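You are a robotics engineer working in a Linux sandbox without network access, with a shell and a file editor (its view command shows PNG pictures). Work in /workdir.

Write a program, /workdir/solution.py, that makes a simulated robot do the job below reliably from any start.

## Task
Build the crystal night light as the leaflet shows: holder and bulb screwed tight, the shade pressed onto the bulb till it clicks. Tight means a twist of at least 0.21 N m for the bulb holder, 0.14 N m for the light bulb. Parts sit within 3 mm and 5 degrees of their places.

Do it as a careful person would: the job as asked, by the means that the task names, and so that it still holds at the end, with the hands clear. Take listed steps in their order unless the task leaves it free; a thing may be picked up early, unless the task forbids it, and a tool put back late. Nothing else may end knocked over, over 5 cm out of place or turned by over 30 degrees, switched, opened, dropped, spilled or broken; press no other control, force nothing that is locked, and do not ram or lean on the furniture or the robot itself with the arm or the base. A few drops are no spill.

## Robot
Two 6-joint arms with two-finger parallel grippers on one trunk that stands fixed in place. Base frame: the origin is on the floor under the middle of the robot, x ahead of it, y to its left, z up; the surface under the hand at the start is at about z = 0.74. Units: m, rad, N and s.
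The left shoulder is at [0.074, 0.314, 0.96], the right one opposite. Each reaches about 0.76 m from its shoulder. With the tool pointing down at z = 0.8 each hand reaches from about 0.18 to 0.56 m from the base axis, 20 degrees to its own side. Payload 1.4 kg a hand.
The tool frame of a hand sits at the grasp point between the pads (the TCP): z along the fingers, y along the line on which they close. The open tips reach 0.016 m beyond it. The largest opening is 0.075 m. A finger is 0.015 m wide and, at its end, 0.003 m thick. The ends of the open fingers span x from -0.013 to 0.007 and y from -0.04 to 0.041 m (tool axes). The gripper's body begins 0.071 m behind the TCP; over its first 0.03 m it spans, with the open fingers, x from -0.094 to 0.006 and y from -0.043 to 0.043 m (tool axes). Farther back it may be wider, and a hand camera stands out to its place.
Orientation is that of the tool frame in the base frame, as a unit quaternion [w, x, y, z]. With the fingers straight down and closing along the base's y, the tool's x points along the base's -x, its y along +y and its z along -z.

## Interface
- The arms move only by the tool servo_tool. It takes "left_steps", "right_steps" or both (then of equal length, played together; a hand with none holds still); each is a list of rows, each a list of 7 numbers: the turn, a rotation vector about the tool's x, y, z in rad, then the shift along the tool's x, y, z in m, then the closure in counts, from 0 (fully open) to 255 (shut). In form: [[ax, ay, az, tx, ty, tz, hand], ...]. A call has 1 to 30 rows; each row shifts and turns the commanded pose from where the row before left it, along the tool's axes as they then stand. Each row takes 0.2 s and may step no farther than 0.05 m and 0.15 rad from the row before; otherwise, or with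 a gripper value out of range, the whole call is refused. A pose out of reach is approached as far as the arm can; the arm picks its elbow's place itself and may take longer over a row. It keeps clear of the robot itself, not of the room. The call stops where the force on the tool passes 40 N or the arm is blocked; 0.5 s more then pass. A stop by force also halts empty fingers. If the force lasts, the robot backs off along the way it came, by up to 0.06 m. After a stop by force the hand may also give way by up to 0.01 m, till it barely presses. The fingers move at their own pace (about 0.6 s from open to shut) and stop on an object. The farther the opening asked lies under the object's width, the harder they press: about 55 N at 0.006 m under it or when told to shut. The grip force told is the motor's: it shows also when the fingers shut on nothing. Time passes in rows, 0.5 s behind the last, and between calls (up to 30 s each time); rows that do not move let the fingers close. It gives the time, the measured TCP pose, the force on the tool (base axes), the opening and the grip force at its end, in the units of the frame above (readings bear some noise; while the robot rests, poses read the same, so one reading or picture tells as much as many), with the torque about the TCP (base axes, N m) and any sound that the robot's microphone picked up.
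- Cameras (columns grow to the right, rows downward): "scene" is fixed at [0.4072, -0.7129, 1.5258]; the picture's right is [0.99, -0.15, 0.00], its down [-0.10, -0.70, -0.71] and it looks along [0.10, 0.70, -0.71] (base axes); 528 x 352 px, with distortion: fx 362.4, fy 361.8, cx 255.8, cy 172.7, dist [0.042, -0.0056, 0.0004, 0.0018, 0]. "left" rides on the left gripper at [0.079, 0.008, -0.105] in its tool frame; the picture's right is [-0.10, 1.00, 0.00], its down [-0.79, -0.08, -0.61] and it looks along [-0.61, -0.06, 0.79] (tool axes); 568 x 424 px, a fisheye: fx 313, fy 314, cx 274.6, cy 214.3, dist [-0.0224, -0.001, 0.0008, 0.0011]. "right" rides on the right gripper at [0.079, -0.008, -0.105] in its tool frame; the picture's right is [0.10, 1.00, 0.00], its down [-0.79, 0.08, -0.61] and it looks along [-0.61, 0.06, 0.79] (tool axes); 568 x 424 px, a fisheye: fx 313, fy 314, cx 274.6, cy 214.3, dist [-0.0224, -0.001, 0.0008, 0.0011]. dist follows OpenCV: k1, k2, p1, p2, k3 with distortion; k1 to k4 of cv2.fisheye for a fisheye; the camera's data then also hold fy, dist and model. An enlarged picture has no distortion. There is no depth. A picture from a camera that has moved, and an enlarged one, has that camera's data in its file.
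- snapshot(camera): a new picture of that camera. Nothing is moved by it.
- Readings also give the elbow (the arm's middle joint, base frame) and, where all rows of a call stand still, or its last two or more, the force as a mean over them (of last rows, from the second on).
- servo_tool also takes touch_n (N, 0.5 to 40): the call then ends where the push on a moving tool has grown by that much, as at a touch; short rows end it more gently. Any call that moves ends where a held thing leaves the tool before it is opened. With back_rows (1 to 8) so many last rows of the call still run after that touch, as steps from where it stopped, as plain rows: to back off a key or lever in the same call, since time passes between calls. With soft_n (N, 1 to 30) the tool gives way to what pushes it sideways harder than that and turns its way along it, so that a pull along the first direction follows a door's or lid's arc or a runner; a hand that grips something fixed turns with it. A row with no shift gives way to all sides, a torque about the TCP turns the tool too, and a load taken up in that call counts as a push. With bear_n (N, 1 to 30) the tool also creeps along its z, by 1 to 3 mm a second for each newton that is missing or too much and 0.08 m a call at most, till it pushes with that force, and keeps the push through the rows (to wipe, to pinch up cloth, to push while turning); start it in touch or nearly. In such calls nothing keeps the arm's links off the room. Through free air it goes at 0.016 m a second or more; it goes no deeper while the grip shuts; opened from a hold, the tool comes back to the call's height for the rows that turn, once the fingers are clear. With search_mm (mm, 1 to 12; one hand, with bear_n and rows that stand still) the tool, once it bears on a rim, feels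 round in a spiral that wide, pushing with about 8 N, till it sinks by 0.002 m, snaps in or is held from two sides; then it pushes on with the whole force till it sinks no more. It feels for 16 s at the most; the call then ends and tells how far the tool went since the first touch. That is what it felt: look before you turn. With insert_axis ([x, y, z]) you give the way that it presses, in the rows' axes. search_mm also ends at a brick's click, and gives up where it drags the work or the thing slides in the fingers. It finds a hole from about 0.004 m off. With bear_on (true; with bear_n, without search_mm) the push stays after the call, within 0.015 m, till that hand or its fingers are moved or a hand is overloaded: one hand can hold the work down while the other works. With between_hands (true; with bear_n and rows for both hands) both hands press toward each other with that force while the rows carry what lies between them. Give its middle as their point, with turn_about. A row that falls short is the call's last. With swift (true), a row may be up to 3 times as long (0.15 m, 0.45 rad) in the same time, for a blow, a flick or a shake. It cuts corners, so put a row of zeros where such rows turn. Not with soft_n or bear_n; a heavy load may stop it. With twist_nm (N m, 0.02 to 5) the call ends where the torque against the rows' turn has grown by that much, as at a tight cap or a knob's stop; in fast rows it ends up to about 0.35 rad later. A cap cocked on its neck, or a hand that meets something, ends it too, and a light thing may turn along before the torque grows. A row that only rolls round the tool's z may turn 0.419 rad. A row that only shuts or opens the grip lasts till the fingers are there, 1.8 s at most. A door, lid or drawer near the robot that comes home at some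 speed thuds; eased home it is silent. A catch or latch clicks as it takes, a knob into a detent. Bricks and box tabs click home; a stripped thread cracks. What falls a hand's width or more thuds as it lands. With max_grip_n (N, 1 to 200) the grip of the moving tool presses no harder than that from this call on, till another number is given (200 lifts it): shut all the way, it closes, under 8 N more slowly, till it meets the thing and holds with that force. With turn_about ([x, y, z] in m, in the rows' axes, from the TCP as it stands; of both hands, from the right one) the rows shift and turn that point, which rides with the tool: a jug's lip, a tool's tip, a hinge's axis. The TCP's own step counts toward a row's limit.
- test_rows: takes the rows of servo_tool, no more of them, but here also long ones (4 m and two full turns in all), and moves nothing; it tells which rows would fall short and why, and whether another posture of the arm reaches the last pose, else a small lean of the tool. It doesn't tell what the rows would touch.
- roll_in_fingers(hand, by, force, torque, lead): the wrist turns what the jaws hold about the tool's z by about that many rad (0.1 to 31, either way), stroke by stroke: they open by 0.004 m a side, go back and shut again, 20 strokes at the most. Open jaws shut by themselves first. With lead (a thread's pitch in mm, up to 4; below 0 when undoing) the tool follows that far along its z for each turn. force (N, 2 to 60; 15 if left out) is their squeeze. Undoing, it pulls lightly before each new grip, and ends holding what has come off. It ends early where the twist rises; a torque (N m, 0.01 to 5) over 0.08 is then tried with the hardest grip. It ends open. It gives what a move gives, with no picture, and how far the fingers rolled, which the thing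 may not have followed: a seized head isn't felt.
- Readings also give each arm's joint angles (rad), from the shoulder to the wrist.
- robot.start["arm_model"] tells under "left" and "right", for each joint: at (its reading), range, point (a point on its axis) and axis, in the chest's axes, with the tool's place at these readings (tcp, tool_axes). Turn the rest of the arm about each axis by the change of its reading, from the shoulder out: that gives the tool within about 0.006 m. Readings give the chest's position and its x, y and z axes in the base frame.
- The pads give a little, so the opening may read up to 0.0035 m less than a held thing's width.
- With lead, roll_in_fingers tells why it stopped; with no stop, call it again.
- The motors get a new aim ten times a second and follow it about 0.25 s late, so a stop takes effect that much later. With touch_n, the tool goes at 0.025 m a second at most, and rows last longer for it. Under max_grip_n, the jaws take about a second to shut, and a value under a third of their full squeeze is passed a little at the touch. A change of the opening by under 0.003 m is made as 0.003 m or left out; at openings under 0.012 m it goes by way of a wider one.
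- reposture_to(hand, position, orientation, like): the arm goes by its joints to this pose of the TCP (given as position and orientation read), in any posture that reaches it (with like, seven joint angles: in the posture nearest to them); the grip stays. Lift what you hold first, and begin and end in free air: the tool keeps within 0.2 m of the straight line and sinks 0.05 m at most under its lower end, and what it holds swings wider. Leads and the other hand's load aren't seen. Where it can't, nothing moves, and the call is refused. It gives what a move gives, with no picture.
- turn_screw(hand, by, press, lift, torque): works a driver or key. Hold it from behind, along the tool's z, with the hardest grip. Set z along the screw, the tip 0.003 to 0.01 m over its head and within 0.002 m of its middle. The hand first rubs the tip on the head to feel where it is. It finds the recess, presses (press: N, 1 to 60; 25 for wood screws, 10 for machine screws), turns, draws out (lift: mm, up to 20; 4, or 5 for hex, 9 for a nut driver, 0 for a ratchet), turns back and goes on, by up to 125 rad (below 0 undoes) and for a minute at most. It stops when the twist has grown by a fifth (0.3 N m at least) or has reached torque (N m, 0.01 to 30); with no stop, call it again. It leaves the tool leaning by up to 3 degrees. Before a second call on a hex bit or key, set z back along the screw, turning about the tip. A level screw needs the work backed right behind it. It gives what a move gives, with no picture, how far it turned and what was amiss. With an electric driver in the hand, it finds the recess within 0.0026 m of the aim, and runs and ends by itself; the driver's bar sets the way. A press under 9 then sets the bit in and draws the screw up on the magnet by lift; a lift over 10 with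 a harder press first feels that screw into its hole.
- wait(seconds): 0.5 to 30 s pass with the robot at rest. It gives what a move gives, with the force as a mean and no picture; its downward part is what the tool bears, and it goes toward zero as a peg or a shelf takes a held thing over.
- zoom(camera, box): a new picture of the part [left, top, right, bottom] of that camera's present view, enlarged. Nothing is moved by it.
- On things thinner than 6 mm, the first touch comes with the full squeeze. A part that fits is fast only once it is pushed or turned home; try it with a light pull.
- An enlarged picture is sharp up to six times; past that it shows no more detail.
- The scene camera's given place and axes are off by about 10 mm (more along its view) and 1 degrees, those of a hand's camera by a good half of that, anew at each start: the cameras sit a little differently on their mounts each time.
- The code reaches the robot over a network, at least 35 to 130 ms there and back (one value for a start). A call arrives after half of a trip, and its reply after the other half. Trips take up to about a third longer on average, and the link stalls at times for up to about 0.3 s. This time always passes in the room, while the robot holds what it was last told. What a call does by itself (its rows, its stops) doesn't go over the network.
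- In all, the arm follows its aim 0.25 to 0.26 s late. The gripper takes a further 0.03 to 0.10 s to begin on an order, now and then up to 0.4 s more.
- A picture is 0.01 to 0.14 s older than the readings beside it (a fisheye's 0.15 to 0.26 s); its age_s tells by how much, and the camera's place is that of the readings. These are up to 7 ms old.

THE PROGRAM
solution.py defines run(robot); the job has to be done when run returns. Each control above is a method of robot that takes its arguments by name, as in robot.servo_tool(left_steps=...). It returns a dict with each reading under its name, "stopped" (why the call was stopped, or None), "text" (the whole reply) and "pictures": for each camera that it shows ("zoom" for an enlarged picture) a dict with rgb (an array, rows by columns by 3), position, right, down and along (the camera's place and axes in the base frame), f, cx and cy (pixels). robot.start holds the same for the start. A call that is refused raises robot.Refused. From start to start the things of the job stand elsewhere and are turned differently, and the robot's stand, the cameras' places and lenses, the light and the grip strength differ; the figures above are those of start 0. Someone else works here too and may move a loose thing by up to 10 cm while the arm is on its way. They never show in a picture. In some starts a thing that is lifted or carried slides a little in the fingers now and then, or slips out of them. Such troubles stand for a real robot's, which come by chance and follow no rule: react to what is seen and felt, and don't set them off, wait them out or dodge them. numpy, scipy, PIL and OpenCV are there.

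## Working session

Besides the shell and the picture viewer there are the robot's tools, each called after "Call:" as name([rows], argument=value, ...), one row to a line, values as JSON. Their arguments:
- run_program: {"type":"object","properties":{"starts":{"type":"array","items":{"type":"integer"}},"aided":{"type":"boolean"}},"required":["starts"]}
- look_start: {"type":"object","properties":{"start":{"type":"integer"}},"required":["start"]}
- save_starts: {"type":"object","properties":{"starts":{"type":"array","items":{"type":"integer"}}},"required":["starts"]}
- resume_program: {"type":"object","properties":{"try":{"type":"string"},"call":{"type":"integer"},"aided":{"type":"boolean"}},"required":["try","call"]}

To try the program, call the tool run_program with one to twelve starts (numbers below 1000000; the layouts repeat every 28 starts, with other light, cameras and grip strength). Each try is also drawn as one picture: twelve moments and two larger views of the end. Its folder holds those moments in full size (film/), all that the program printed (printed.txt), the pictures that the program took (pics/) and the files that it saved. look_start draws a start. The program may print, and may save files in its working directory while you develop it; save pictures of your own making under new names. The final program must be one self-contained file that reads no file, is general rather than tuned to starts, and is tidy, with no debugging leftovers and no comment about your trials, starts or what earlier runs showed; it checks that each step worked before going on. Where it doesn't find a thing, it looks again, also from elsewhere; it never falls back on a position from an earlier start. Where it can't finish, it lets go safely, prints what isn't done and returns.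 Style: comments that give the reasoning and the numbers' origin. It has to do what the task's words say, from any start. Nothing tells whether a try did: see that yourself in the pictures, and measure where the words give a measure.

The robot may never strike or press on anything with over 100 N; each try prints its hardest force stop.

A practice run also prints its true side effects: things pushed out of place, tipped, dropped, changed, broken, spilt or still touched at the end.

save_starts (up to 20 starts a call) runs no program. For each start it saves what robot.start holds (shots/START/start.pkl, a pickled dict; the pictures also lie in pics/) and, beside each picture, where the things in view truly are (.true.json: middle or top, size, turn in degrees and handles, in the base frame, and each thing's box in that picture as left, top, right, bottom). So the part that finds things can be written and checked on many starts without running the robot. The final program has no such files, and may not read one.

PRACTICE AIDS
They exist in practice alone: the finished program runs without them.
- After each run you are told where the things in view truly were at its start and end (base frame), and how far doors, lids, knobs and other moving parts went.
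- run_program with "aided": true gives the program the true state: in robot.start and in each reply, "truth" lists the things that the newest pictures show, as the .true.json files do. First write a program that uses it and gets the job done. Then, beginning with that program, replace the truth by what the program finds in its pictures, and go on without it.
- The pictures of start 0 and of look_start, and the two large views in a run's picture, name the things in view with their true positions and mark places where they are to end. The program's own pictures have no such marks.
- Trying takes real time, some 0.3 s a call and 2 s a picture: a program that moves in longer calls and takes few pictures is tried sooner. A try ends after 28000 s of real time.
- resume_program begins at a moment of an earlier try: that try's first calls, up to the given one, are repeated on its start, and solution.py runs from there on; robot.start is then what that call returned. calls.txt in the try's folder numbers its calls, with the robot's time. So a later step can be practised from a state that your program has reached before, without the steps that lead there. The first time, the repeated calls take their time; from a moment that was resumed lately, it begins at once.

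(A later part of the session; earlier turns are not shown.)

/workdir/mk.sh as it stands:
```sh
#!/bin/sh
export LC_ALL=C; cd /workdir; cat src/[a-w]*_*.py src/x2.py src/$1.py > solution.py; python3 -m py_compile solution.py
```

```bash
cd /workdir && ls runs/054_start22/pics | grep png | awk 'NR%1==0' | tr '\n' ' ' | cut -c1-3000; echo; cat mont.py; sed -n 1,400p src/ga_map.py | sed -n 140,400p
```

```text
000_left.png 000_right.png 000_scene.png 004_zoom.png 005_zoom.png 007_right.png 008_zoom.png 010_zoom.png 011_zoom.png 014_right.png 015_zoom.png 016_zoom.png 020_right.png 021_zoom.png 025_right.png 026_zoom.png 029_right.png 033_right.png 034_zoom.png 037_right.png 038_zoom.png 040_zoom.png 047_zoom.png 048_zoom.png 050_left.png 051_zoom.png 052_zoom.png 053_zoom.png 055_zoom.png 056_zoom.png 057_zoom.png 060_left.png 061_zoom.png 062_zoom.png 063_zoom.png 067_left.png 068_zoom.png 069_zoom.png 073_left.png 074_zoom.png 075_zoom.png 078_left.png 079_zoom.png 083_left.png 087_left.png 088_zoom.png 089_zoom.png 090_zoom.png 091_zoom.png 092_zoom.png 096_zoom.png 100_zoom.png 113_zoom.png 117_left.png 121_zoom.png 125_zoom.png 128_zoom.png 130_zoom.png 134_zoom.png 139_zoom.png 140_zoom.png 143_zoom.png 144_zoom.png 150_zoom.png 158_zoom.png 161_zoom.png 166_left.png 169_zoom.png 173_zoom.png 175_zoom.png 178_zoom.png 182_zoom.png 187_zoom.png 188_zoom.png 192_zoom.png 193_zoom.png 202_zoom.png 210_zoom.png 214_zoom.png 218_left.png 221_zoom.png 226_zoom.png 228_zoom.png 230_zoom.png 236_zoom.png 240_zoom.png 241_zoom.png 243_zoom.png 244_zoom.png 261_zoom.png 262_zoom.png 265_zoom.png 266_zoom.png 272_zoom.png 276_zoom.png 279_zoom.png 282_left.png 286_zoom.png 290_zoom.png 292_zoom.png 294_zoom.png 298_zoom.png 303_zoom.png 304_zoom.png 309_zoom.png 310_zoom.png 315_zoom.png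 323_zoom.png 327_left.png 330_zoom.png 335_zoom.png 337_zoom.png 339_zoom.png 345_left.png 346_zoom.png 349_left.png 353_zoom.png 357_zoom.png 359_zoom.png 361_zoom.png 366_zoom.png 370_zoom.png 380_left.png 383_zoom.png 386_zoom.png 391_zoom.png 393_zoom.png 395_zoom.png 399_zoom.png 403_zoom.png 404_zoom.png 412_zoom.png 413_zoom.png 422_zoom.png 426_zoom.png 430_left.png 433_zoom.png 437_zoom.png 439_zoom.png 441_zoom.png 445_zoom.png 449_zoom.png 450_zoom.png 454_zoom.png 455_zoom.png 466_zoom.png 470_zoom.png 477_right.png 478_zoom.png 481_zoom.png 484_right.png 485_zoom.png 488_right.png 489_zoom.png 490_zoom.png 491_zoom.png 492_zoom.png 495_right.png 496_zoom.png 497_zoom.png 498_zoom.png 499_zoom.png 503_right.png 504_zoom.png 507_right.png 510_zoom.png 513_right.png 514_zoom.png 517_right.png 518_zoom.png 519_zoom.png 520_zoom.png 521_zoom.png 522_zoom.png 525_right.png 526_zoom.png 527_zoom.png 528_zoom.png 529_zoom.png 533_right.png 534_zoom.png 537_right.png 540_zoom.png 543_right.png 544_zoom.png 547_right.png 548_zoom.png 549_zoom.png 550_zoom.png 551_zoom.png 552_zoom.png 555_right.png 556_zoom.png 557_zoom.png 558_zoom.png 559_zoom.png 563_right.png 564_zoom.png 567_right.png 570_zoom.png 573_right.png 574_zoom.png 577_right.png 578_zoom.png 579_zoom.png 580_zoom.png 581_zoom.png 584_right.png 585_zoom.png 586_zoom.png 587_zoom.png 588_zoom.png 591_right.png 592_zoom.png 596_right.png 599_zoom.png 602_right.png 603_zoom.png 606_right.png 607_zoom.png 608_zoom.png 609_zoom.png 610_zoom.png 611_zoom.png 614_right.png 615_zoom.png 616_zoom.png 617_zoom.png 618

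import sys
from PIL import Image, ImageDraw
def mont(files,out,cols=2,scale=1.0,label=True):
    ims=[Image.open(f).convert('RGB') for f in files]
    w=int(max(i.width for i in ims)*scale);h=int(max(i.height for i in ims)*scale)
    rows=(len(ims)+cols-1)//cols
    M=Image.new('RGB',(w*cols,h*rows))
    for k,(i,f) in enumerate(zip(ims,files)):
        i=i.resize((int(i.width*scale),int(i.height*scale)),Image.LANCZOS)
        if label: ImageDraw.Draw(i).text((3,3),'/'.join(f.split('/')[-3:]),fill=(255,255,0))
        M.paste(i,((k%cols)*w,(k//cols)*h))
    M.save(out)
if __name__=='__main__':
    mont(sys.argv[4:],sys.argv[1],int(sys.argv[2]),float(sys.argv[3]))


# ----------------------------------------------------------------------------------------------
# Finding things
# ----------------------------------------------------------------------------------------------
# Places to look from, for the left hand: x, y, z of the TCP, heading and lean (degrees).  They are
# over the rod's tip, cover the table's half, and turn each joint both ways for the calibration.
LOOKOUTS = [(0.26, 0.3, 0.99, 0, 0), (0.42, 0.3, 0.98, 0, 5), (0.38, 0.25, 0.98, 70, 0), (0.36, 0.38, 0.98, -80, 0),
            (0.32, 0.15, 1.0, -45, 12), (0.3, 0.42, 0.98, 25, 5), (0.46, 0.2, 0.99, -10, 20)]
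OWN = {"left": [FOOT] + STACK, "right": [FOOT, HOLDER, BULB, SHADE]}  # what lies in front of each arm
# More places for a thing that has got away: far ahead, far out, close to the robot and in the middle.
OUTPOSTS = [(0.5, 0.4, 0.98, 15, 20), (0.32, 0.47, 0.98, 55, 25), (0.24, 0.12, 1.0, -70, 5), (0.42, 0.05, 1.01, -35, 25)]
# Leans and headings aside (degrees) for a close look from above and from the side.
FROM_ABOVE = [(10, 0), (5, -70), (5, 70), (25, 0), (25, -50), (25, 50), (40, 0), (45, -70), (45, 70), (45, -35), (45, 35),
              (55, 0)]
FROM_THE_SIDE = [(50, 0), (50, -40), (50, 40), (60, 0)]


class Finder(Eyes):
    def __init__(self, robot):
        super().__init__(robot)
        self.views = {}  # each arm's pictures from its lookouts

    def knows(self, shape):
        return shape in self.room.things and self.room.things[shape].score > 0

    def identify(self, view, shape, centre, doubt, step):
        """The best fit of a part near that place, whichever way it rests."""
        if shape is FOOT:  # it carries along what is on its rod
            view.screens = [Thing(s, centre + HEIGHTS[s] * UP, UP) for s in self.lamp[1:]]
        return self.match(view, shape, centre, tilted(LOOKS[shape].tilts, step), doubt, 0.05 if shape is FOOT else 0.2)

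    def in_the_open(self, point, eye, things):
        """Whether a point is neither in nor behind one of those things, the leaflet with its drawings or a wall."""
        sight = np.linspace(point, eye, 80)
        return all(t.distance(sight).min() > 0 for t in things + self.room.walls)

    def confirm(self, arm, rough, least, doubt):
        """Enlarges what may be a part.  If it fits with more than that score, and its size in the picture puts
        it within doubt (m) of the table, the part is taken to be there; gives that fit, or None."""
        shape, things = rough.shape, self.room.things
        view = arm.zoom(rough.centre, 1.3 * shape.size + 0.006)
        fit = self.identify(view, shape, rough.centre, 0.005 + 0.15 * shape.size, 15)
        thing = Thing(shape, fit.centre, UP if shape is FOOT else fit.axis, fit.score)
        thing.mark = Mark(*self.room.rest_height(thing))
        self.show(view, [fit], "new", fit.centre * 1000, angle(fit.axis, UP) / DEG, (fit.centre[2] - thing.mark.height) * 1000, rough.score, least)
        if fit.score < least or abs(fit.centre[2] - thing.mark.height) > doubt:
            return None
        if shape in things:
            arm.cal.forget(things[shape].mark)
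        things[shape] = thing
        arm.cal.note(view, fit, thing.mark)
        if shape is FOOT:
            self.shift_lamp(fit.centre)
        return fit

    def scan(self, arm, shapes, doubt):
        """Takes a picture and looks in it for those parts in turn, each within doubt (m) of its place if it has one."""
        view, height = arm.snapshot(), TABLE + 0.02
        top = top_view(view, height)
        taken = [t for s, t in self.placed().items() if s not in shapes and not (s in self.lamp and FOOT in shapes)]
        for shape in shapes:
            known = self.room.things[shape] if self.knows(shape) else None
            wide, shown, near, others = 0.008 + 0.45 * shape.size, 0.4 if shape is FOOT and self.lamp[1:] else 0.7, [], []
            for place in blobs(shape, blanked(top, view, height, taken)):
                if norm(place - view.eye) < 0.55 and self.in_the_open(place + 0.015 * UP, view.eye, taken):
                    (near if known and norm(flat(known.centre - place)) < doubt + shape.radius / 2 else others).append(place)
            fits = [self.match(view, shape, place, [known.axis], wide) for place in near]
            best = max((f for f in fits if f.score > 0.5 and f.shown > shown), key=lambda f: f.score, default=None)
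            if best:
                arm.cal.note(view, best, known.mark)
                sight = best.centre - view.eye
                known.centre = view.eye + sight * (known.centre[2] - view.eye[2]) / sight[2]
            fits = [self.identify(view, shape, place, wide, 30) for place in others[:5] if not best or known.score < 0.68]
            for rough in sorted((f for f in fits if f.score > 0.42 and f.shown > shown), key=lambda f: -f.score)[:2]:
                # Likenesses fit with up to 0.57, the parts themselves with 0.6 to 0.9.  One elsewhere has to
                # fit better than the first, unless that is gone and may have been moved there.
                moved = known and not best and norm(known.centre - rough.centre) < 0.13
                least = 0.6 if moved else known.score + 0.03 if known else 0.48 if shape is FOOT else 0.56
                fit = self.confirm(arm, rough, least, doubt)
                if fit:
                    known, best = self.room.things[shape], fit
            view.screens = []
            if best:
                taken.append(Thing(shape, best.centre, best.axis))
        self.show(view, [Fit(t.shape, t.centre, t.axis) for t in taken], "scan", quiet=True)
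        return view

    def comb(self, arm, shape, point):
        """Looks for a part's outline all round a point, since its colour doesn't stand out on or against another."""
        others = [t for s, t in self.placed().items() if not (s in self.lamp and shape is FOOT)]
        for x, y in sorted(product((-1, 0, 1), repeat=2), key=np.linalg.norm):
            place = np.r_[point[:2] + 0.08 * np.array([x, y]), TABLE + LOOKS[shape].height]
            if arm.sees(place, 0.45) and not self.knows(shape):
                view = arm.zoom(place, shape.size + 0.045)
                view.screens = [t for t in others if norm(flat(t.centre - place)) < 0.2]
                rough = self.identify(view, shape, place, 0.045, 25)
                self.show(view, [rough], "comb", rough.centre * 1000)
                if rough.score > 0.5 and rough.shown > 0.5 and self.in_the_open(rough.centre + 0.003 * UP, view.eye, others):
                    self.confirm(arm, rough, 0.6, 0.03)

    def visit(self, arm, p, rot):
        """Takes the hand to a pose to look from, if it can go there with room to spare."""
        q = arm.cal.joints(p, rot)
        if joint_room(q) < 0.04 or arm.clearance(q) < 0.025:
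            return False
        try:
            arm.travel(q, rest=2)
        except NoWay:
            return False
        return True

    def lookouts(self, arm, places, point=None):
        """Takes the hand to each of those lookouts in turn; given a point, to those that face it first."""
        mirror = MIRROR[arm.side]
        poses = [(np.array(place[:3]) * mirror, attitude(place[3] * DEG * mirror[1], place[4] * DEG)) for place in places]
        if point is not None:
            poses.sort(key=lambda pose: angle(pose[1].T @ (point - pose[0]) - arm.cal.eye, CLEAR_SIGHT))
        return (pose for pose in poses if self.visit(arm, *pose))

    def close_looks(self, arm, thing, ways):
        """Takes the camera near to a thing, in each of those ways in turn."""
        for lean, aside in ways:
            rot = attitude(arm.heading(thing.centre) + aside * DEG, lean * DEG)
            if self.visit(arm, thing.centre - rot @ (arm.cal.eye + (0.16 + 2 * thing.shape.size) * CLEAR_SIGHT), rot):
                yield lean, aside

    def calibrate(self, arm):
        places = arm.cal.solve()
        for thing in self.room.things.values():
            thing.centre = places.get(thing.mark, thing.centre)

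    def survey(self, arm):
        """Calibrates the arm and maps its half of the table."""
        views = []
        for _ in self.lookouts(arm, LOOKOUTS):
            if not arm.cal.tips:
                arm.grip(WIDEST)
                self.find_fingertips(arm)
                arm.grip(0)  # shut fingers hide less
                self.calibrate(arm)
            # Errors of 6 degrees misplace a thing by 5 cm at first.
            views.append(self.scan(arm, [s for s in LOOKS if s in OWN[arm.side]], 0.05 if len(views) < 3 else 0.025))
            self.calibrate(arm)
        if not arm.cal.tips or len(arm.cal.sightings) < 6:
            raise Trouble("the %s camera has seen too little to guide its hand" % arm.side)
        for view in views:
            (view.eye, view.axes), view.tool = arm.cal.camera(view.q), arm.cal.tool(view.q)
        top = merged([top_view(view, TABLE + BOARD / 2) for view in views])
        self.room.add_board(find_board(top, arm.side), STUDS[arm.side])
        self.room.front = max(self.room.front, front_edge(top))
        for shape in self.room.things.keys() & OWN[arm.side]:
            thing = self.room.things[shape]
            thing.mark.height, thing.mark.doubt = self.room.rest_height(thing)
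        self.calibrate(arm)
        self.views[arm.side] = views

    def map_table(self):
        """Surveys both halves of the table, and notes what the hands must keep off."""
        for arm in (self.right, self.left):
            if arm.side not in self.views:
                if self.views:
                    arm.other.park()
                self.survey(arm)
        leaflet = find_leaflet(self.views["right"] + self.views["left"])
        self.say("leaflet", leaflet.centre * 1000, np.arctan2(*leaflet.axes[1::-1, 0]) / DEG)
        # The table stands against a wall on the left, which leaves room for the board and the parts round it.
        wall = max(0.58, self.room.boards[1].centre[1] + 0.27)
        self.room.walls += [leaflet, Box([0.4, wall + 0.1, 1], [1, 0.1, 1])]
        for thing in self.room.things.values():
            if leaflet.distance(thing.centre) < -0.005:  # one of its drawings
                thing.score = 0

    def owner(self, shape):
        return self.left if shape in OWN["left"] else self.right

    def neighbours(self, point):
        """The parts that lie loose round a point, the large ones first."""
        held = [arm.held.thing.shape for arm in (self.left, self.right) if arm.held]
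        return [s for s in LOOKS if self.knows(s) and s not in held and (s not in self.lamp or not self.lamp[1:])
                and norm(flat(self.room.things[s].centre - point)) < 0.25]

    def locate(self, shape):
        """Searches the table for a thing whose place isn't known, beginning where it was last."""
        owner, last = self.owner(shape), self.room.things.get(shape)
        point = last and np.r_[last.centre[:2], TABLE]
        self.say("LOCATE", shape.name)
        for arm in (owner, owner.other):
            arm.other.park()
            arm.closure = 255
            for n, _ in enumerate(self.lookouts(arm, LOOKOUTS + OUTPOSTS, point)):
                # A part that has fallen may have pushed others aside.
                self.scan(arm, (self.neighbours(point) if last and shape is not FOOT else []) + [shape], 0.025)
                if last and n in (1, 2, 3):
                    self.comb(arm, shape, point)
                if self.knows(shape):
                    self.truth(shape)
                    return
        raise Trouble("the %s can't be found" % shape.name)

    def look_round(self, arm, centre):
        """Checks from above that the loose things round a point have stayed put."""
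        arm.other.park()
        arm.closure = 255
        if next(self.lookouts(arm, LOOKOUTS, centre), None):
            self.scan(arm, self.neighbours(centre), 0.025)

    def sightings(self, arm, thing):
        """Looks at a part from near, from up to seven sides; gives each picture with the part's fit in it."""
        seen = 0
        for _ in self.close_looks(arm, thing, FROM_ABOVE):
            view = self.close_up(arm, thing.shape, thing.centre, 0.016)
            fit = self.identify(view, thing.shape, thing.centre, 0.016, 5)
            self.show(view, [fit], "inspect", (fit.centre - thing.centre) * 1000, angle(fit.axis, UP) / DEG, angle(fit.axis, thing.axis) / DEG)
            if fit.score > 0.5:
                thing.centre, seen = fit.centre, seen + 1
                yield view, fit
            if not seen:
                raise Lost(thing.shape)
            if seen == 7:
                return

    def inspect_ball(self, arm, ball):
        """Looks at a ball till one direction for its bore beats all that are 20 degrees or more from it."""
        axes, total = np.array(tilted(np.arange(0, 91, 2), 2)), 0
        for view, fit in self.sightings(arm, ball):
            total = total + bore_scores(view, fit, axes)
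            ball.axis = axes[total.argmax()]
            self.say("  margin", total.max() - total[np.abs(axes @ ball.axis) < np.cos(20 * DEG)].max(), angle(ball.axis, UP) / DEG)
            if total.max() - total[np.abs(axes @ ball.axis) < np.cos(20 * DEG)].max() > 0.15:
                break
        if angle(ball.axis, UP) < 9 * DEG:  # so near to upright it would sink onto its flat
            ball.axis = UP

    def inspect(self, arm, thing):
        """Looks at a part till it is plain which way its axis points, and which end is which."""
        shape, looks = thing.shape, []

        def margin(axis):
            """By how much the fits with that axis beat the others, over all looks."""
            total = 0
            for fits in looks:
                along = np.array([f.axis @ axis for f in fits])
                same = (np.abs(along) if GRIPS[shape].either_end else along) > np.cos(20 * DEG)
                scores = np.array([f.score for f in fits])
                total += max(scores[same], default=scores.min()) - max(scores[~same], default=0.45)
            return total

        for view, fit in self.sightings(arm, thing):
            looks.append([fit, self.match(view, shape, fit.centre, [-fit.axis], 0.004)])
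            thing.axis = max(chain(*looks), key=lambda f: margin(f.axis) + 0.01 * f.score).axis
            self.say("  margin", margin(thing.axis), [round(f.score, 2) for f in looks[-1]], angle(thing.axis, UP) / DEG)
            if margin(thing.axis) > 0.08 and (thing.axis[2] > -0.5 or len(looks) > 2):  # upside down is unlikely
                break
        if GRIPS[shape].either_end and thing.axis[2] < 0:
            thing.axis = -thing.axis
        if angle(thing.axis, UP) < 4 * DEG:  # as near as it can be told, it stands flat
            thing.axis = UP
```

View /workdir/runs/054_start25/film.png

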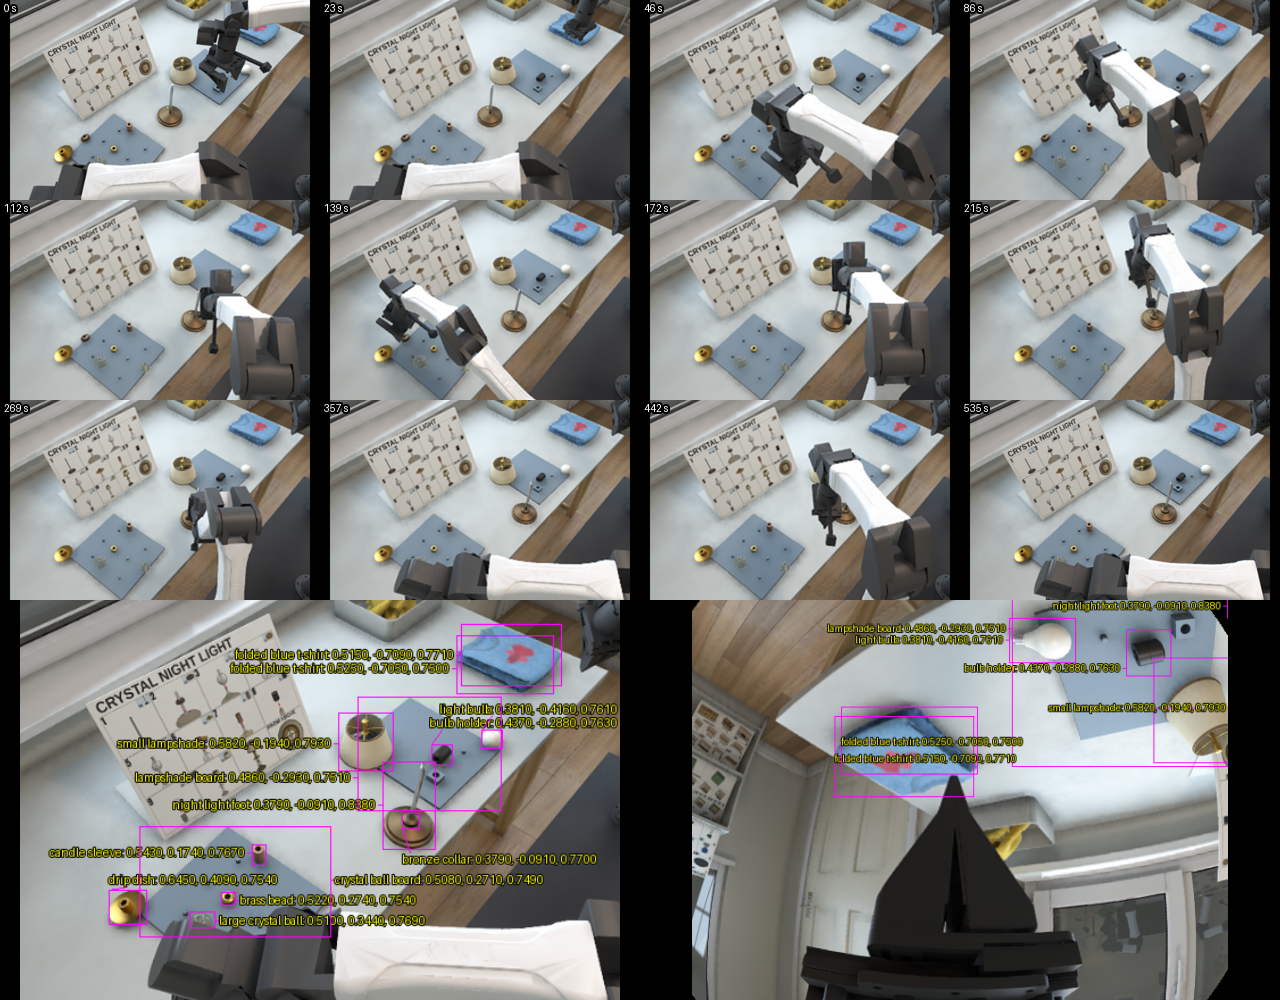

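```bash
cd /workdir && P=runs/054_start22/pics; python3 mont.py v/a.png 4 0.56 $P/007_right.png $P/477_right.png $P/478_zoom.png $P/481_zoom.png $P/484_right.png $P/485_zoom.png $P/488_right.png $P/489_zoom.png $P/490_zoom.png $P/495_right.png $P/496_zoom.png $P/497_zoom.png; ls runs/054_start25/pics | grep png | tr '\n' ' ' | cut -c700-1900; cat src/i_build.py
```

```text
38_zoom.png 147_zoom.png 152_zoom.png 153_zoom.png 165_zoom.png 166_zoom.png 177_zoom.png 185_zoom.png 188_zoom.png 189_zoom.png 192_zoom.png 197_left.png 198_zoom.png 201_left.png 202_zoom.png 203_zoom.png 204_zoom.png 207_left.png 208_zoom.png 209_zoom.png 210_zoom.png 214_left.png 217_left.png 220_left.png 224_left.png 227_left.png 230_left.png 233_left.png 236_left.png 237_zoom.png 243_right.png 246_right.png 247_zoom.png 248_zoom.png 249_zoom.png 250_zoom.png 251_zoom.png 254_right.png 255_zoom.png 261_zoom.png 264_zoom.png 276_zoom.png 280_left.png 281_zoom.png 284_zoom.png 287_left.png 288_zoom.png 289_zoom.png 292_left.png 293_zoom.png 298_zoom.png 301_left.png 304_left.png 305_zoom.png 308_left.png 312_left.png 313_zoom.png 316_left.png 317_zoom.png 320_left.png 321_zoom.png 324_left.png 327_left.png 328_zoom.png 332_left.png 333_zoom.png 336_left.png 339_left.png 340_zoom.png 345_right.png 346_zoom.png 349_right.png 350_zoom.png 351_zoom.png 352_zoom.png 353_zoom.png 359_left.png 360_zoom.png 364_zoom.png 367_left.png 368_zoom.png 371_left.png 372_zoom.png 376_left.png 379_left.png 380_zoom.png 383_left.png 386_left.png 387_zoom.png 390_left.png 393_left.png 397_left.png 3
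# ----------------------------------------------------------------------------------------------
# Placing the foot and stacking the parts on its rod
# ----------------------------------------------------------------------------------------------
def pivot_needed(hold, depth):
    """How far the hand has to lean over so that a rod that deep through the part misses the gripper."""
    for by in np.arange(0, 60, 1) * DEG:
        rod = hold.centre + np.linspace(0, depth, 30)[:, None] * pivoted(hold, by).axis
        if np.min(np.linalg.norm(rod[:, None] - BODY[:, :3], axis=2) - BODY[:, 3]) > 0.015:
            return by
    return by


class Builder(Hands):
    def __init__(self, robot):
        super().__init__(robot)
        self.missed = []  # headings from which the next part has not gone on

    def leeway(self, spots):
        """The room that the foot would have at those places: to the boards and the table's edge, and to the parts."""
        edges = [b.outside(spots) for b in self.room.boards] + [spots[..., 0] - self.room.front]
        parts = [np.linalg.norm(flat(spots - t.centre), axis=-1) - (s.radius if s is SHADE else s.reach)
                 for s, t in self.room.things.items() if s not in self.lamp]
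        return np.min(edges, 0) - FOOT.radius, np.min(parts + [1 + 0 * edges[0]], 0) - FOOT.radius

    def site_cost(self, spots):
        """How badly a place suits the lamp, about 1 for each centimetre.

        From the arms' kinematics: the shade can be pressed with 25 N up to 0.42 m from a first joint,
        the right hand turns far enough up to 0.5 m, and the left gets over the rod up to 0.55 m.
        """
        left, right = self.left.span(spots), self.right.span(spots)
        edges, parts = self.leeway(spots)
        return (100 * (over_by(np.minimum(left, right), 0.42) + over_by(right, 0.5) + over_by(left, 0.55)
                       + over_by(0.34, np.minimum(left, right)) + over_by(0.3, spots[..., 0]) + over_by(0.015, edges))
                + 40 * (over_by(right, 0.42) + over_by(left, 0.5) + over_by(0.04, parts)) + 300 * over_by(0.0, edges))

    def plan_drag(self, site):
        """An arm, a hold on the rod and a heading with which the foot can be drawn to that site."""
        foot, plans = self.room.things[FOOT], []
        top = HEIGHTS[self.lamp[-1]] + self.lamp[-1].top if self.lamp[1:] else 0
        stops = np.linspace(foot.centre, site, 6)
        # Held higher than 0.1 m, the foot would tip before it slides.
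        for arm, height, lean, aside in product((self.right, self.left), (0.07, 0.085, 0.1), (64, 70), range(-60, 61, 15)):
            hold, yaw = hold_at(foot, lean * DEG, height, SEATS[0]), arm.heading(stops[3]) + aside * DEG
            p, rot = upright(hold, stops, yaw)
            ahead = unit(flat(rot[:, 2]))
            q = arm.cal.joints(np.r_[[p[0] - 0.05 * ahead + 0.02 * UP], p, [p[-1] - 0.04 * ahead]], rot)
            if height > top + 0.02 and joint_room(q).min() > 0.12:
                gap = arm.clearance(q, 0.05, self.lamp).min()
                if gap > 0.01:
                    cost = 30 * height + 150 * over_by(0.025, gap) + 3 * over_by(0.4, joint_room(q).min()) + abs(aside) / 100
                    plans.append((cost, arm, hold, yaw))
        return min(plans, key=lambda plan: plan[0])[1:] if plans else None

    def plan_site(self):
        """A better site that the foot can be drawn to in a straight line, and how; None if there is none."""
        here = self.room.things[FOOT].centre
        x, y = np.meshgrid(np.arange(0.26, 0.52, 0.01), np.arange(-0.24, 0.24, 0.01))
        sites = np.c_[x.ravel(), y.ravel(), [here[2]] * x.size]
        edges, parts = self.leeway(np.linspace(here, sites, 16))
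        clear = (edges.min(0) >= min(0.006, edges[0, 0] - 0.001)) & (parts.min(0) >= min(0.012, parts[0, 0] - 0.001))
        cost = np.where(clear, self.site_cost(sites) + 4 * np.linalg.norm(sites - here, axis=1), np.inf)
        for n in np.argsort(cost)[:40:3]:
            if cost[n] < self.site_cost(here) - 1.5:
                plan = self.plan_drag(sites[n])
                if plan:
                    return (sites[n],) + plan
        return None

    def view_lamp(self, arm):
        """Finds the foot anew from near."""
        foot = self.room.things[FOOT]
        if next(self.close_looks(arm, foot, FROM_ABOVE[3:]), None):
            self.measure(arm, foot, 0.02, 0.45)

    def place_foot(self):
        """Draws the foot by its rod to where both arms can work on the lamp, unless it stands there."""
        for _ in range(3):
            for shape in LOOKS:  # the hand sweeps low over the table, so nothing may lie there unknown
                if not self.knows(shape):
                    self.locate(shape)
            plan = self.plan_site()
            if not plan:
                return
            site, arm, hold, yaw = plan
            foot, height = hold.thing, (SEATS[0] - hold.centre) @ hold.axis
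            self.say("=== drag", arm.side, foot.centre * 1000, site * 1000, height, lean_of(hold.axis) / DEG, self.site_cost(foot.centre), self.site_cost(site))
            arm.other.park()
            self.view_lamp(arm)
            p, rot = upright(hold, foot.centre, yaw)
            back = -unit(flat(rot[:, 2]))
            arm.closure = closure_for(0.05)
            arm.travel(arm.reach(p + 0.05 * back + 0.02 * UP, rot), rest=2)
            view = self.close_up(arm, SHAFT, foot.centre + (height + 0.01) * UP, 0.015)
            fit = self.match(view, SHAFT, foot.centre + (height + 0.01) * UP, [UP], 0.012, 0.02)
            self.show(view, [fit], "shaft", (fit.centre - foot.centre) * 1000)
            if fit.score < 0.6:
                raise Lost(FOOT)
            arm.line(*upright(hold, foot.centre, yaw), 0.015)
            arm.grip(0, 40)
            self.say("  rod gripped", arm.opening)
            if abs(arm.opening - 0.009) > 0.0035:
                raise Lost(FOOT)
            # The soft arm trails by a centimetre or two under the foot's friction, so it aims that far ahead.
            ahead = np.zeros(3)
            for stop in list(np.linspace(foot.centre, site, 2 + int(norm(site - foot.centre) / 0.04))[1:]) + [site]:
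                arm.line(*upright(hold, stop + ahead, yaw), 0.01)
                p, rot = arm.pose()
                self.shift_lamp(p + rot @ SEATS[0])
                ahead += np.clip(0.8 * flat(stop - foot.centre), -0.015, 0.015)
                self.say("  dragged", (p + rot @ SEATS[0] - stop - height * UP) * 1000, ahead * 1000)
                self.truth(FOOT)
            arm.relax()
            arm.grip(0.05)
            arm.back_off(0.04 * back + 0.01 * UP)
            self.view_lamp(arm)
            self.truth(FOOT)

    def way_down(self, hold):
        """The cost of taking a part down the rod in that hold, the best heading for it, and how far
        over its seat it must be let go so that the hand stays clear of what lies around."""
        arm, shape, foot = self.left, hold.thing.shape, self.room.things[FOOT].centre
        if abs(lean_of(hold.axis) - np.mean(GRIPS[shape].leans)) > np.ptp(GRIPS[shape].leans) / 2 + 0.1:
            return np.inf, 0, 0
        late = pivoted(hold, pivot_needed(hold, ROD_TOP - HEIGHTS[shape]))
        gaps, best = np.array([0.002, 0.012, 0.022, 0.035, 0.06]), (np.inf, 0, 0)
        for yaw in arm.heading(foot) + np.arange(-70, 71, 10) * DEG:
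            top = arm.cal.joints(*upright(hold, foot + (ROD_TOP + 0.025 - shape.bottom) * UP, yaw))
            p, rot = upright(late, foot + HEIGHTS[shape] * UP, yaw)
            p = p + gaps[:, None] * UP
            q = arm.cal.joints(np.array([p, p - (shape.radius + 0.022) * unit(flat(rot[:, 2])) + 0.012 * UP]), rot)
            room = min(joint_room(top), joint_room(q).min())
            if room > 0.06:
                clear = arm.clearance(q, GRIPS[shape].opening, self.lamp + [shape], load=False).min(0)
                cost = np.where(clear > 0.005, 40 * gaps + 50 * over_by(0.02, clear), np.inf)
                cost += 4 * over_by(0.35, room) + 0.5 * abs(yaw - arm.heading(foot)) + abs(lean_of(hold.axis) - 42 * DEG)
                cost += sum(abs(yaw - failed) < 25 * DEG for failed in self.missed)  # from elsewhere the rod may show better
                best = min(best, (cost.min(), yaw, gaps[cost.argmin()]))
        return best

    def thread(self):
        """Slips the part in the left hand over the rod and guides it down to its seat."""
        arm, hold = self.left, self.left.held
        shape = hold.thing.shape
        cost, yaw, gap = self.way_down(hold)
        self.say("way", cost, (yaw - arm.heading(self.room.things[FOOT].centre)) / DEG, gap)
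        if not np.isfinite(cost):
            raise Trouble("the %s sits badly in the fingers" % shape.name)
        tip = np.r_[self.room.things[FOOT].centre[:2], self.rod_tip[2]]
        self.missed.append(yaw)

        def over(height):
            """The pose that holds the part's lower end at that height over the rod's tip."""
            return upright(hold, tip + (height - shape.bottom) * UP, yaw)

        arm.travel(arm.reach(*over(0.025)), rest=2)
        for height, doubt, level in ((0.012, 0.014, 0.0015), (0.009, 0.003, 0.0008)):
            self.check_hold(arm, min(doubt, 0.005))
            tip = self.find_rod(arm, tip, doubt)
            if doubt > 0.01:
                arm.line(*over(0.014), 0.012)
            arm.poise(*over(0), hold.end(), height, level)
            self.say("  step", height, (arm.pose()[0] + arm.pose()[1] @ hold.end() - tip) * 1000)
        miss = arm.sink(*over(-0.011), hold.end())
        self.say("  down", miss * 1000)
        self.truth(shape, FOOT)
        # A part that has missed the tip slides off it, holds the hand back or gives way in the fingers.
        if norm(miss[:2]) > 0.005 or over_by(miss[2], 0) + self.check_hold(arm, 0.003) > 0.006:
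            arm.back_off(0.035 * UP, 0.012)
            raise Trouble("the %s has not gone onto the rod" % shape.name)
        self.rod_tip, self.missed = tip, []
        seat = HEIGHTS[shape] + gap - ROD_TOP + shape.bottom
        try:
            by = pivot_needed(hold, ROD_TOP - HEIGHTS[shape])
            if by:
                # With a light grip the hand can lean over, while the rod keeps the part upright.
                height = max(seat, shape.bottom - 0.05)
                arm.line(*over(height), 0.008)
                arm.grip(0, 6)
                hold.axis = pivoted(hold, by).axis
                arm.line(*over(height), 0.02, hold.centre, swing_step=0.05)
                self.say("  pivot", by / DEG, (arm.pose()[0] - over(height)[0]) * 1000, arm.opening)
            arm.line(*over(seat), 0.012)
            self.say("  seat", (arm.pose()[0] - over(seat)[0]) * 1000, arm.opening)
        finally:
            arm.held = None
            hold.thing.centre, hold.thing.axis, hold.thing.score = tip + (HEIGHTS[shape] - ROD_TOP) * UP, UP, 0
            arm.grip(GRIPS[shape].opening)
            arm.back_off(0.012 * UP - (shape.radius + 0.022) * unit(flat(arm.pose()[1][:, 2])))
        self.truth(shape, FOOT)
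        if not self.seen_on_lamp(arm, shape):
            raise Lost(shape)

    def seen_on_lamp(self, arm, shape, raised=0.0):
        """Tells whether a part that was last at the lamp sits on it, about raised (m) over its final
        height.  If so, it counts as part of the lamp from now on."""
        foot, thing = self.room.things[FOOT].centre, self.room.things.get(shape)
        if not thing or norm(flat(thing.centre - foot)) > 0.03:
            return False
        place = np.r_[foot[:2], TABLE + HEIGHTS[shape] + raised]
        looks = self.close_looks(arm, Thing(shape, place, UP), FROM_THE_SIDE + FROM_ABOVE[3:7])
        for _ in chain([None] * bool(arm.sees(place)), looks):
            view = self.close_up(arm, shape, place, 0.018)
            fit = self.match(view, shape, place, [UP], 0.018, 0.03)
            self.show(view, [fit], "on lamp", (fit.centre - place) * 1000)
            # From one posture to another the calibration is unsure by up to a centimetre in height and
            # a little more sideways.  The farther off a fit is, the better it has to be.
            aside = norm(flat(fit.centre - place))
            if (fit.score > 0.55 + 20 * over_by(aside, 0.012) and fit.shown > 0.35 and aside < 0.02
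                    and abs(fit.centre[2] - place[2]) < 0.011):
                self.room.things[shape] = Thing(shape, fit.centre, UP)
                self.lamp.append(shape)
                self.shift_lamp(fit.centre)
                return True
        return False

    def stack(self, shape):
        """Puts the next part on the rod."""
        if not self.knows(FOOT):
            self.locate(FOOT)
        if self.knows(shape) or not self.seen_on_lamp(self.left, shape):
            if not self.left.held:
                self.place_foot()
            self.fetch(self.left, shape, lambda hold: self.way_down(hold)[0])
            self.right.park()
            self.thread()
```

View /workdir/v/a.png

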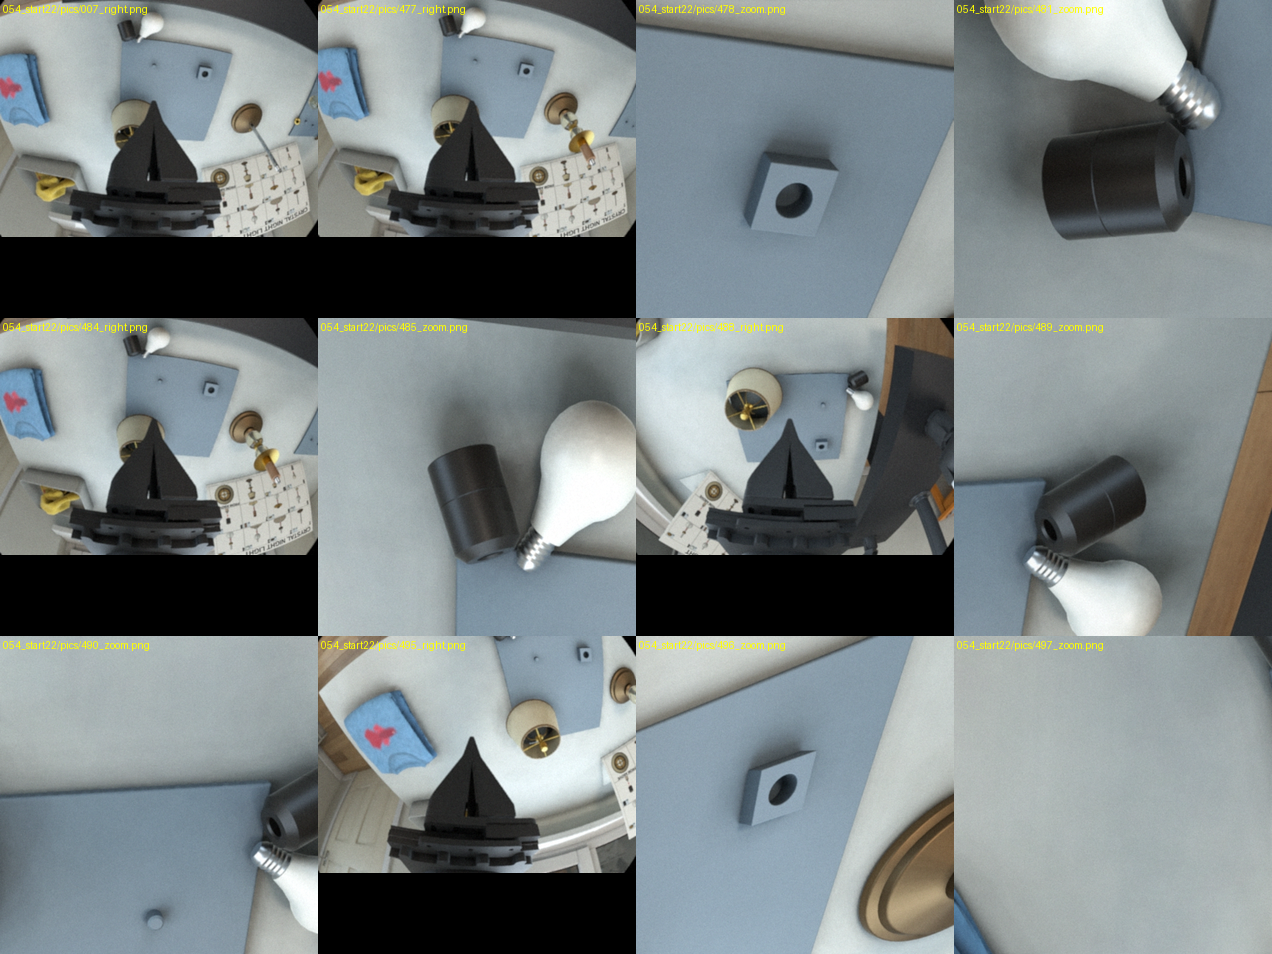

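```bash
cd /workdir && P=runs/054_start25/pics; python3 mont.py v/a.png 4 0.56 $P/165_zoom.png $P/166_zoom.png $P/177_zoom.png $P/185_zoom.png $P/188_zoom.png $P/189_zoom.png $P/192_zoom.png $P/198_zoom.png $P/202_zoom.png $P/203_zoom.png $P/208_zoom.png $P/237_zoom.png; ./mk.sh e0
```

```text
(no output)
```

View /workdir/v/a.png

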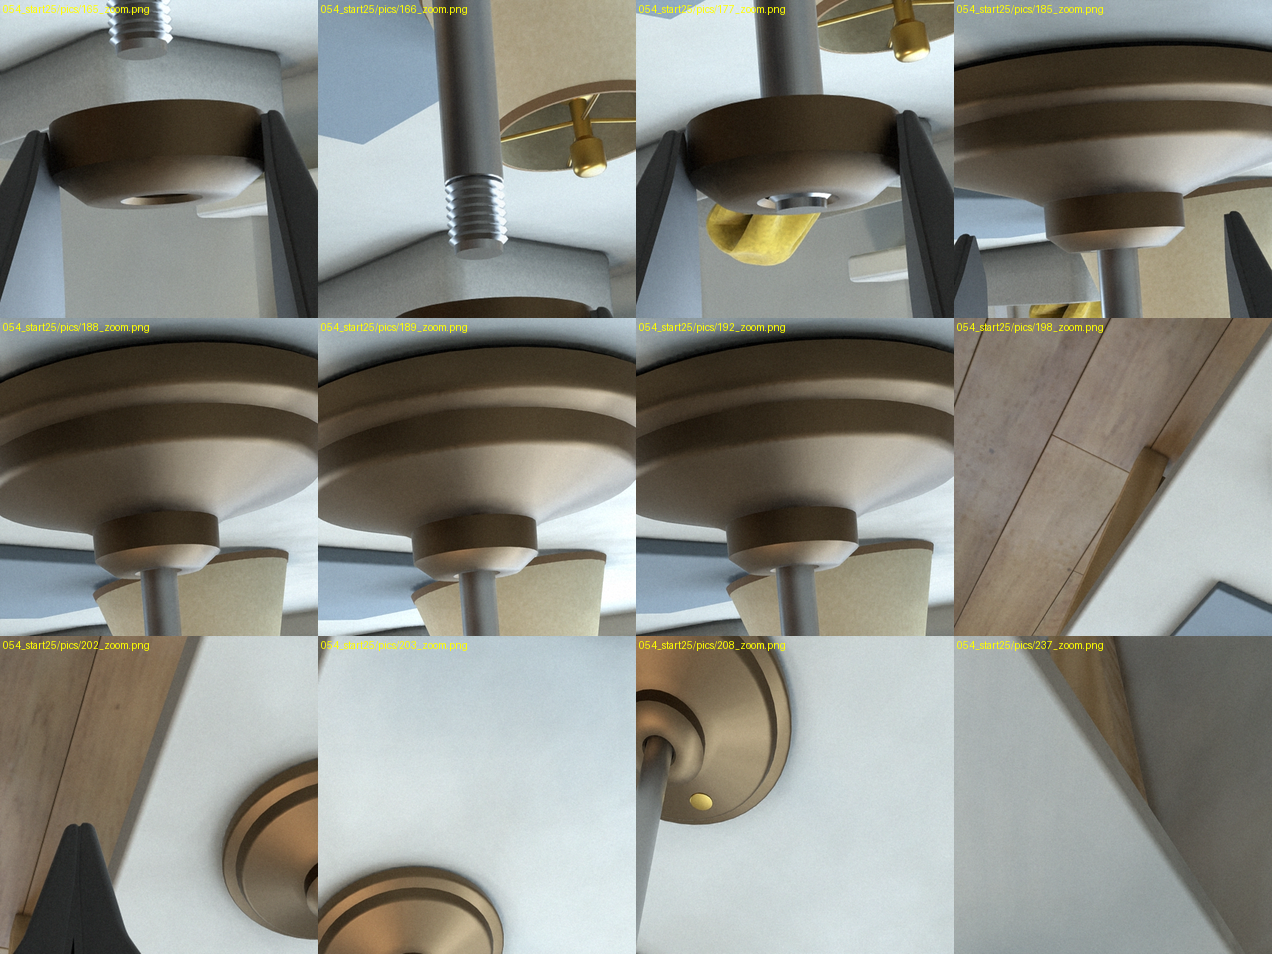

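Call:
run_program(starts=[22,25,50,53], aided=true)

```text
start 22: the program ran to its end; ended at 713 s after 647 calls; force stops 0; side effects: none; picture: runs/055_start22/film.png
truly, at the start (base frame, m): night light foot middle [0.415, -0.006, 0.838], turned 122.0 degrees; bronze collar middle [0.476, 0.468, 0.752], turned -121.0 degrees; large crystal ball middle [0.309, 0.244, 0.769], turned 5.0 degrees; brass bead middle [0.401, 0.225, 0.751], turned -33.0 degrees; small crystal ball middle [0.318, 0.362, 0.764], turned 90.0 degrees; drip dish middle [0.218, 0.266, 0.759], turned 176.0 degrees; candle sleeve middle [0.391, 0.436, 0.767], turned -173.0 degrees; bulb holder middle [0.223, -0.346, 0.759], turned 155.0 degrees; light bulb middle [0.214, -0.307, 0.758], turned 63.0 degrees; small lampshade middle [0.441, -0.321, 0.795], turned -79.0 degrees; crystal ball board middle [0.342, 0.351, 0.749], turned -90.0 degrees; lampshade board middle [0.37, -0.239, 0.751], turned -91.0 degrees; folded blue t-shirt middle [0.365, -0.66, 0.771], turned -89.0 degrees; folded blue t-shirt middle [0.375, -0.655, 0.75], turned -91.0 degrees; night light leaflet middle [0.661, 0.142, 0.873], turned -71.0 degrees
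truly, at the end (base frame, m): night light foot middle [0.392, -0.036, 0.838], turned 123.0 degrees; bronze collar middle [0.392, -0.036, 0.77], turned 148.0 degrees; large crystal ball middle [0.392, -0.036, 0.797], turned 29.0 degrees; drip dish middle [0.392, -0.035, 0.874], turned 150.0 degrees; candle sleeve middle [0.392, -0.035, 0.904], turned 141.0 degrees; bulb holder middle [0.223, -0.346, 0.759], turned 155.0 degrees; light bulb middle [0.214, -0.307, 0.758], turned 63.0 degrees; small lampshade middle [0.441, -0.321, 0.795], turned -79.0 degrees; crystal ball board middle [0.342, 0.351, 0.749], turned -90.0 degrees; folded blue t-shirt middle [0.365, -0.66, 0.771], turned -89.0 degrees; folded blue t-shirt middle [0.375, -0.655, 0.75], turned -91.0 degrees; lampshade board middle [0.37, -0.239, 0.751], turned -91.0 degrees
Stopped, because the bulb holder is not where it was. Not done: screw the bulb holder tight; screw the light bulb tight; press the shade on.

start 25: the program ran to its end; ended at 1175 s after 797 calls; force stops 0; side effects: none; picture: runs/055_start25/film.png
truly, at the start (base frame, m): night light foot middle [0.473, 0.017, 0.838], turned 55.0 degrees; bronze collar middle [0.639, 0.315, 0.753], turned -104.0 degrees; large crystal ball middle [0.511, 0.344, 0.769], turned -164.0 degrees; brass bead middle [0.522, 0.274, 0.754], turned 14.0 degrees; small crystal ball middle [0.388, 0.25, 0.764], turned -112.0 degrees; drip dish middle [0.645, 0.409, 0.754], turned 107.0 degrees; candle sleeve middle [0.543, 0.174, 0.767], turned 93.0 degrees; bulb holder middle [0.437, -0.288, 0.763], turned 56.0 degrees; light bulb middle [0.381, -0.416, 0.761], turned 176.0 degrees; small lampshade middle [0.582, -0.194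, 0.793], turned 35.0 degrees; lampshade board middle [0.486, -0.293, 0.751], turned -91.0 degrees; crystal ball board middle [0.508, 0.271, 0.749], turned -85.0 degrees
truly, at the end (base frame, m): night light foot middle [0.389, -0.026, 0.838], turned 54.0 degrees; bronze collar middle [0.389, -0.025, 0.77], turned 173.0 degrees; large crystal ball middle [0.389, -0.026, 0.797], turned 142.0 degrees; brass bead middle [0.389, -0.026, 0.824], turned -36.0 degrees; small crystal ball middle [0.389, -0.026, 0.846], turned 173.0 degrees; drip dish middle [0.389, -0.026, 0.874], turned 37.0 degrees; candle sleeve middle [0.389, -0.026, 0.904], turned 66.0 degrees; bulb holder middle [0.389, -0.026, 0.942], turned -168.0 degrees; light bulb middle [0.389, -0.026, 0.98], turned 154.0 degrees; small lampshade middle [0.389, -0.026, 1.006], turned 110.0 degrees; lampshade board middle [0.486, -0.293, 0.751], turned -91.0 degrees; crystal ball board middle [0.508, 0.271, 0.749], turned -85.0 degrees; folded blue t-shirt middle [0.515, -0.709, 0.771], turned -89.0 degrees; folded blue t-shirt middle [0.525, -0.705, 0.75], turned -91.0 degrees

start 50: the program ran to its end; ended at 785 s after 777 calls; force stops 0; side effects: lamp ball small broken; picture: runs/055_start50/film.png
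truly, at the start (base frame, m): night light foot middle [0.415, -0.006, 0.838], turned 122.0 degrees; bronze collar middle [0.476, 0.468, 0.752], turned -121.0 degrees; large crystal ball middle [0.309, 0.244, 0.769], turned 5.0 degrees; brass bead middle [0.401, 0.225, 0.751], turned -33.0 degrees; small crystal ball middle [0.318, 0.362, 0.764], turned 90.0 degrees; drip dish middle [0.218, 0.266, 0.759], turned 176.0 degrees; candle sleeve middle [0.391, 0.436, 0.767], turned -173.0 degrees; bulb holder middle [0.223, -0.346, 0.759], turned 155.0 degrees; light bulb middle [0.214, -0.307, 0.758], turned 63.0 degrees; small lampshade middle [0.441, -0.321, 0.795], turned -79.0 degrees; lampshade board middle [0.37, -0.239, 0.751], turned -91.0 degrees; crystal ball board middle [0.342, 0.351, 0.749], turned -90.0 degrees; folded blue t-shirt middle [0.365, -0.66, 0.771], turned -89.0 degrees; folded blue t-shirt middle [0.375, -0.655, 0.75], turned -91.0 degrees
truly, at the end (base frame, m): night light foot middle [0.395, -0.037, 0.838], turned 127.0 degrees; bronze collar middle [0.396, -0.037, 0.77], turned 161.0 degrees; large crystal ball middle [0.396, -0.037, 0.797], turned 31.0 degrees; brass bead middle [0.395, -0.037, 0.824], turned 0.0 degrees; drip dish middle [0.218, 0.266, 0.759], turned 176.0 degrees; candle sleeve middle [0.391, 0.436, 0.767], turned -173.0 degrees; bulb holder middle [0.223, -0.346, 0.759], turned 155.0 degrees; light bulb middle [0.214, -0.307, 0.758], turned 63.0 degrees; small lampshade middle [0.441, -0.321, 0.795], turned -79.0 degrees; crystal ball board middle [0.342, 0.351, 0.749], turned -90.0 degrees; folded blue t-shirt middle [0.365, -0.66, 0.771], turned -89.0 degrees; folded blue t-shirt middle [0.375, -0.655, 0.75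], turned -91.0 degrees; lampshade board middle [0.37, -0.239, 0.751], turned -91.0 degrees
Stopped, because the small crystal ball can't be found. Not done: put the small crystal ball on the rod; put the drip dish on the rod; put the candle sleeve on the rod; screw the bulb holder tight; screw the light bulb tight; press the shade on.

start 53: the program ran to its end; ended at 1150 s after 781 calls; force stops 0; side effects: none; picture: runs/055_start53/film.png
truly, at the start (base frame, m): night light foot middle [0.473, 0.017, 0.838], turned 55.0 degrees; bronze collar middle [0.639, 0.315, 0.753], turned -104.0 degrees; large crystal ball middle [0.511, 0.344, 0.769], turned -164.0 degrees; brass bead middle [0.522, 0.274, 0.754], turned 14.0 degrees; small crystal ball middle [0.388, 0.25, 0.764], turned -112.0 degrees; drip dish middle [0.645, 0.409, 0.754], turned 107.0 degrees; candle sleeve middle [0.543, 0.174, 0.767], turned 93.0 degrees; bulb holder middle [0.437, -0.288, 0.763], turned 56.0 degrees; light bulb middle [0.381, -0.416, 0.761], turned 176.0 degrees; small lampshade middle [0.582, -0.194, 0.793], turned 35.0 degrees; lampshade board middle [0.486, -0.293, 0.751], turned -91.0 degrees; crystal ball board middle [0.508, 0.271, 0.749], turned -85.0 degrees; folded blue t-shirt middle [0.515, -0.709, 0.771], turned -89.0 degrees; folded blue t-shirt middle [0.525, -0.705, 0.75], turned -91.0 degrees
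truly, at the end (base frame, m): night light foot middle [0.392, -0.038, 0.838], turned 55.0 degrees; bronze collar middle [0.392, -0.038, 0.77], turned -163.0 degrees; large crystal ball middle [0.392, -0.038, 0.797], turned 146.0 degrees; brass bead middle [0.392, -0.038, 0.824], turned -34.0 degrees; small crystal ball middle [0.391, -0.038, 0.846], turned -152.0 degrees; drip dish middle [0.392, -0.039, 0.874], turned 79.0 degrees; candle sleeve middle [0.391, -0.038, 0.904], turned 63.0 degrees; bulb holder middle [0.392, -0.038, 0.942], turned -161.0 degrees; light bulb middle [0.392, -0.038, 0.98], turned 163.0 degrees; small lampshade middle [0.392, -0.038, 1.006], turned -38.0 degrees; lampshade board middle [0.487, -0.293, 0.751], turned -91.0 degrees; crystal ball board middle [0.502, 0.267, 0.749], turned -84.0 degrees; folded blue t-shirt middle [0.515, -0.709, 0.771], turned -89.0 degrees; folded blue t-shirt middle [0.525, -0.705, 0.75], turned -91.0 degrees
```

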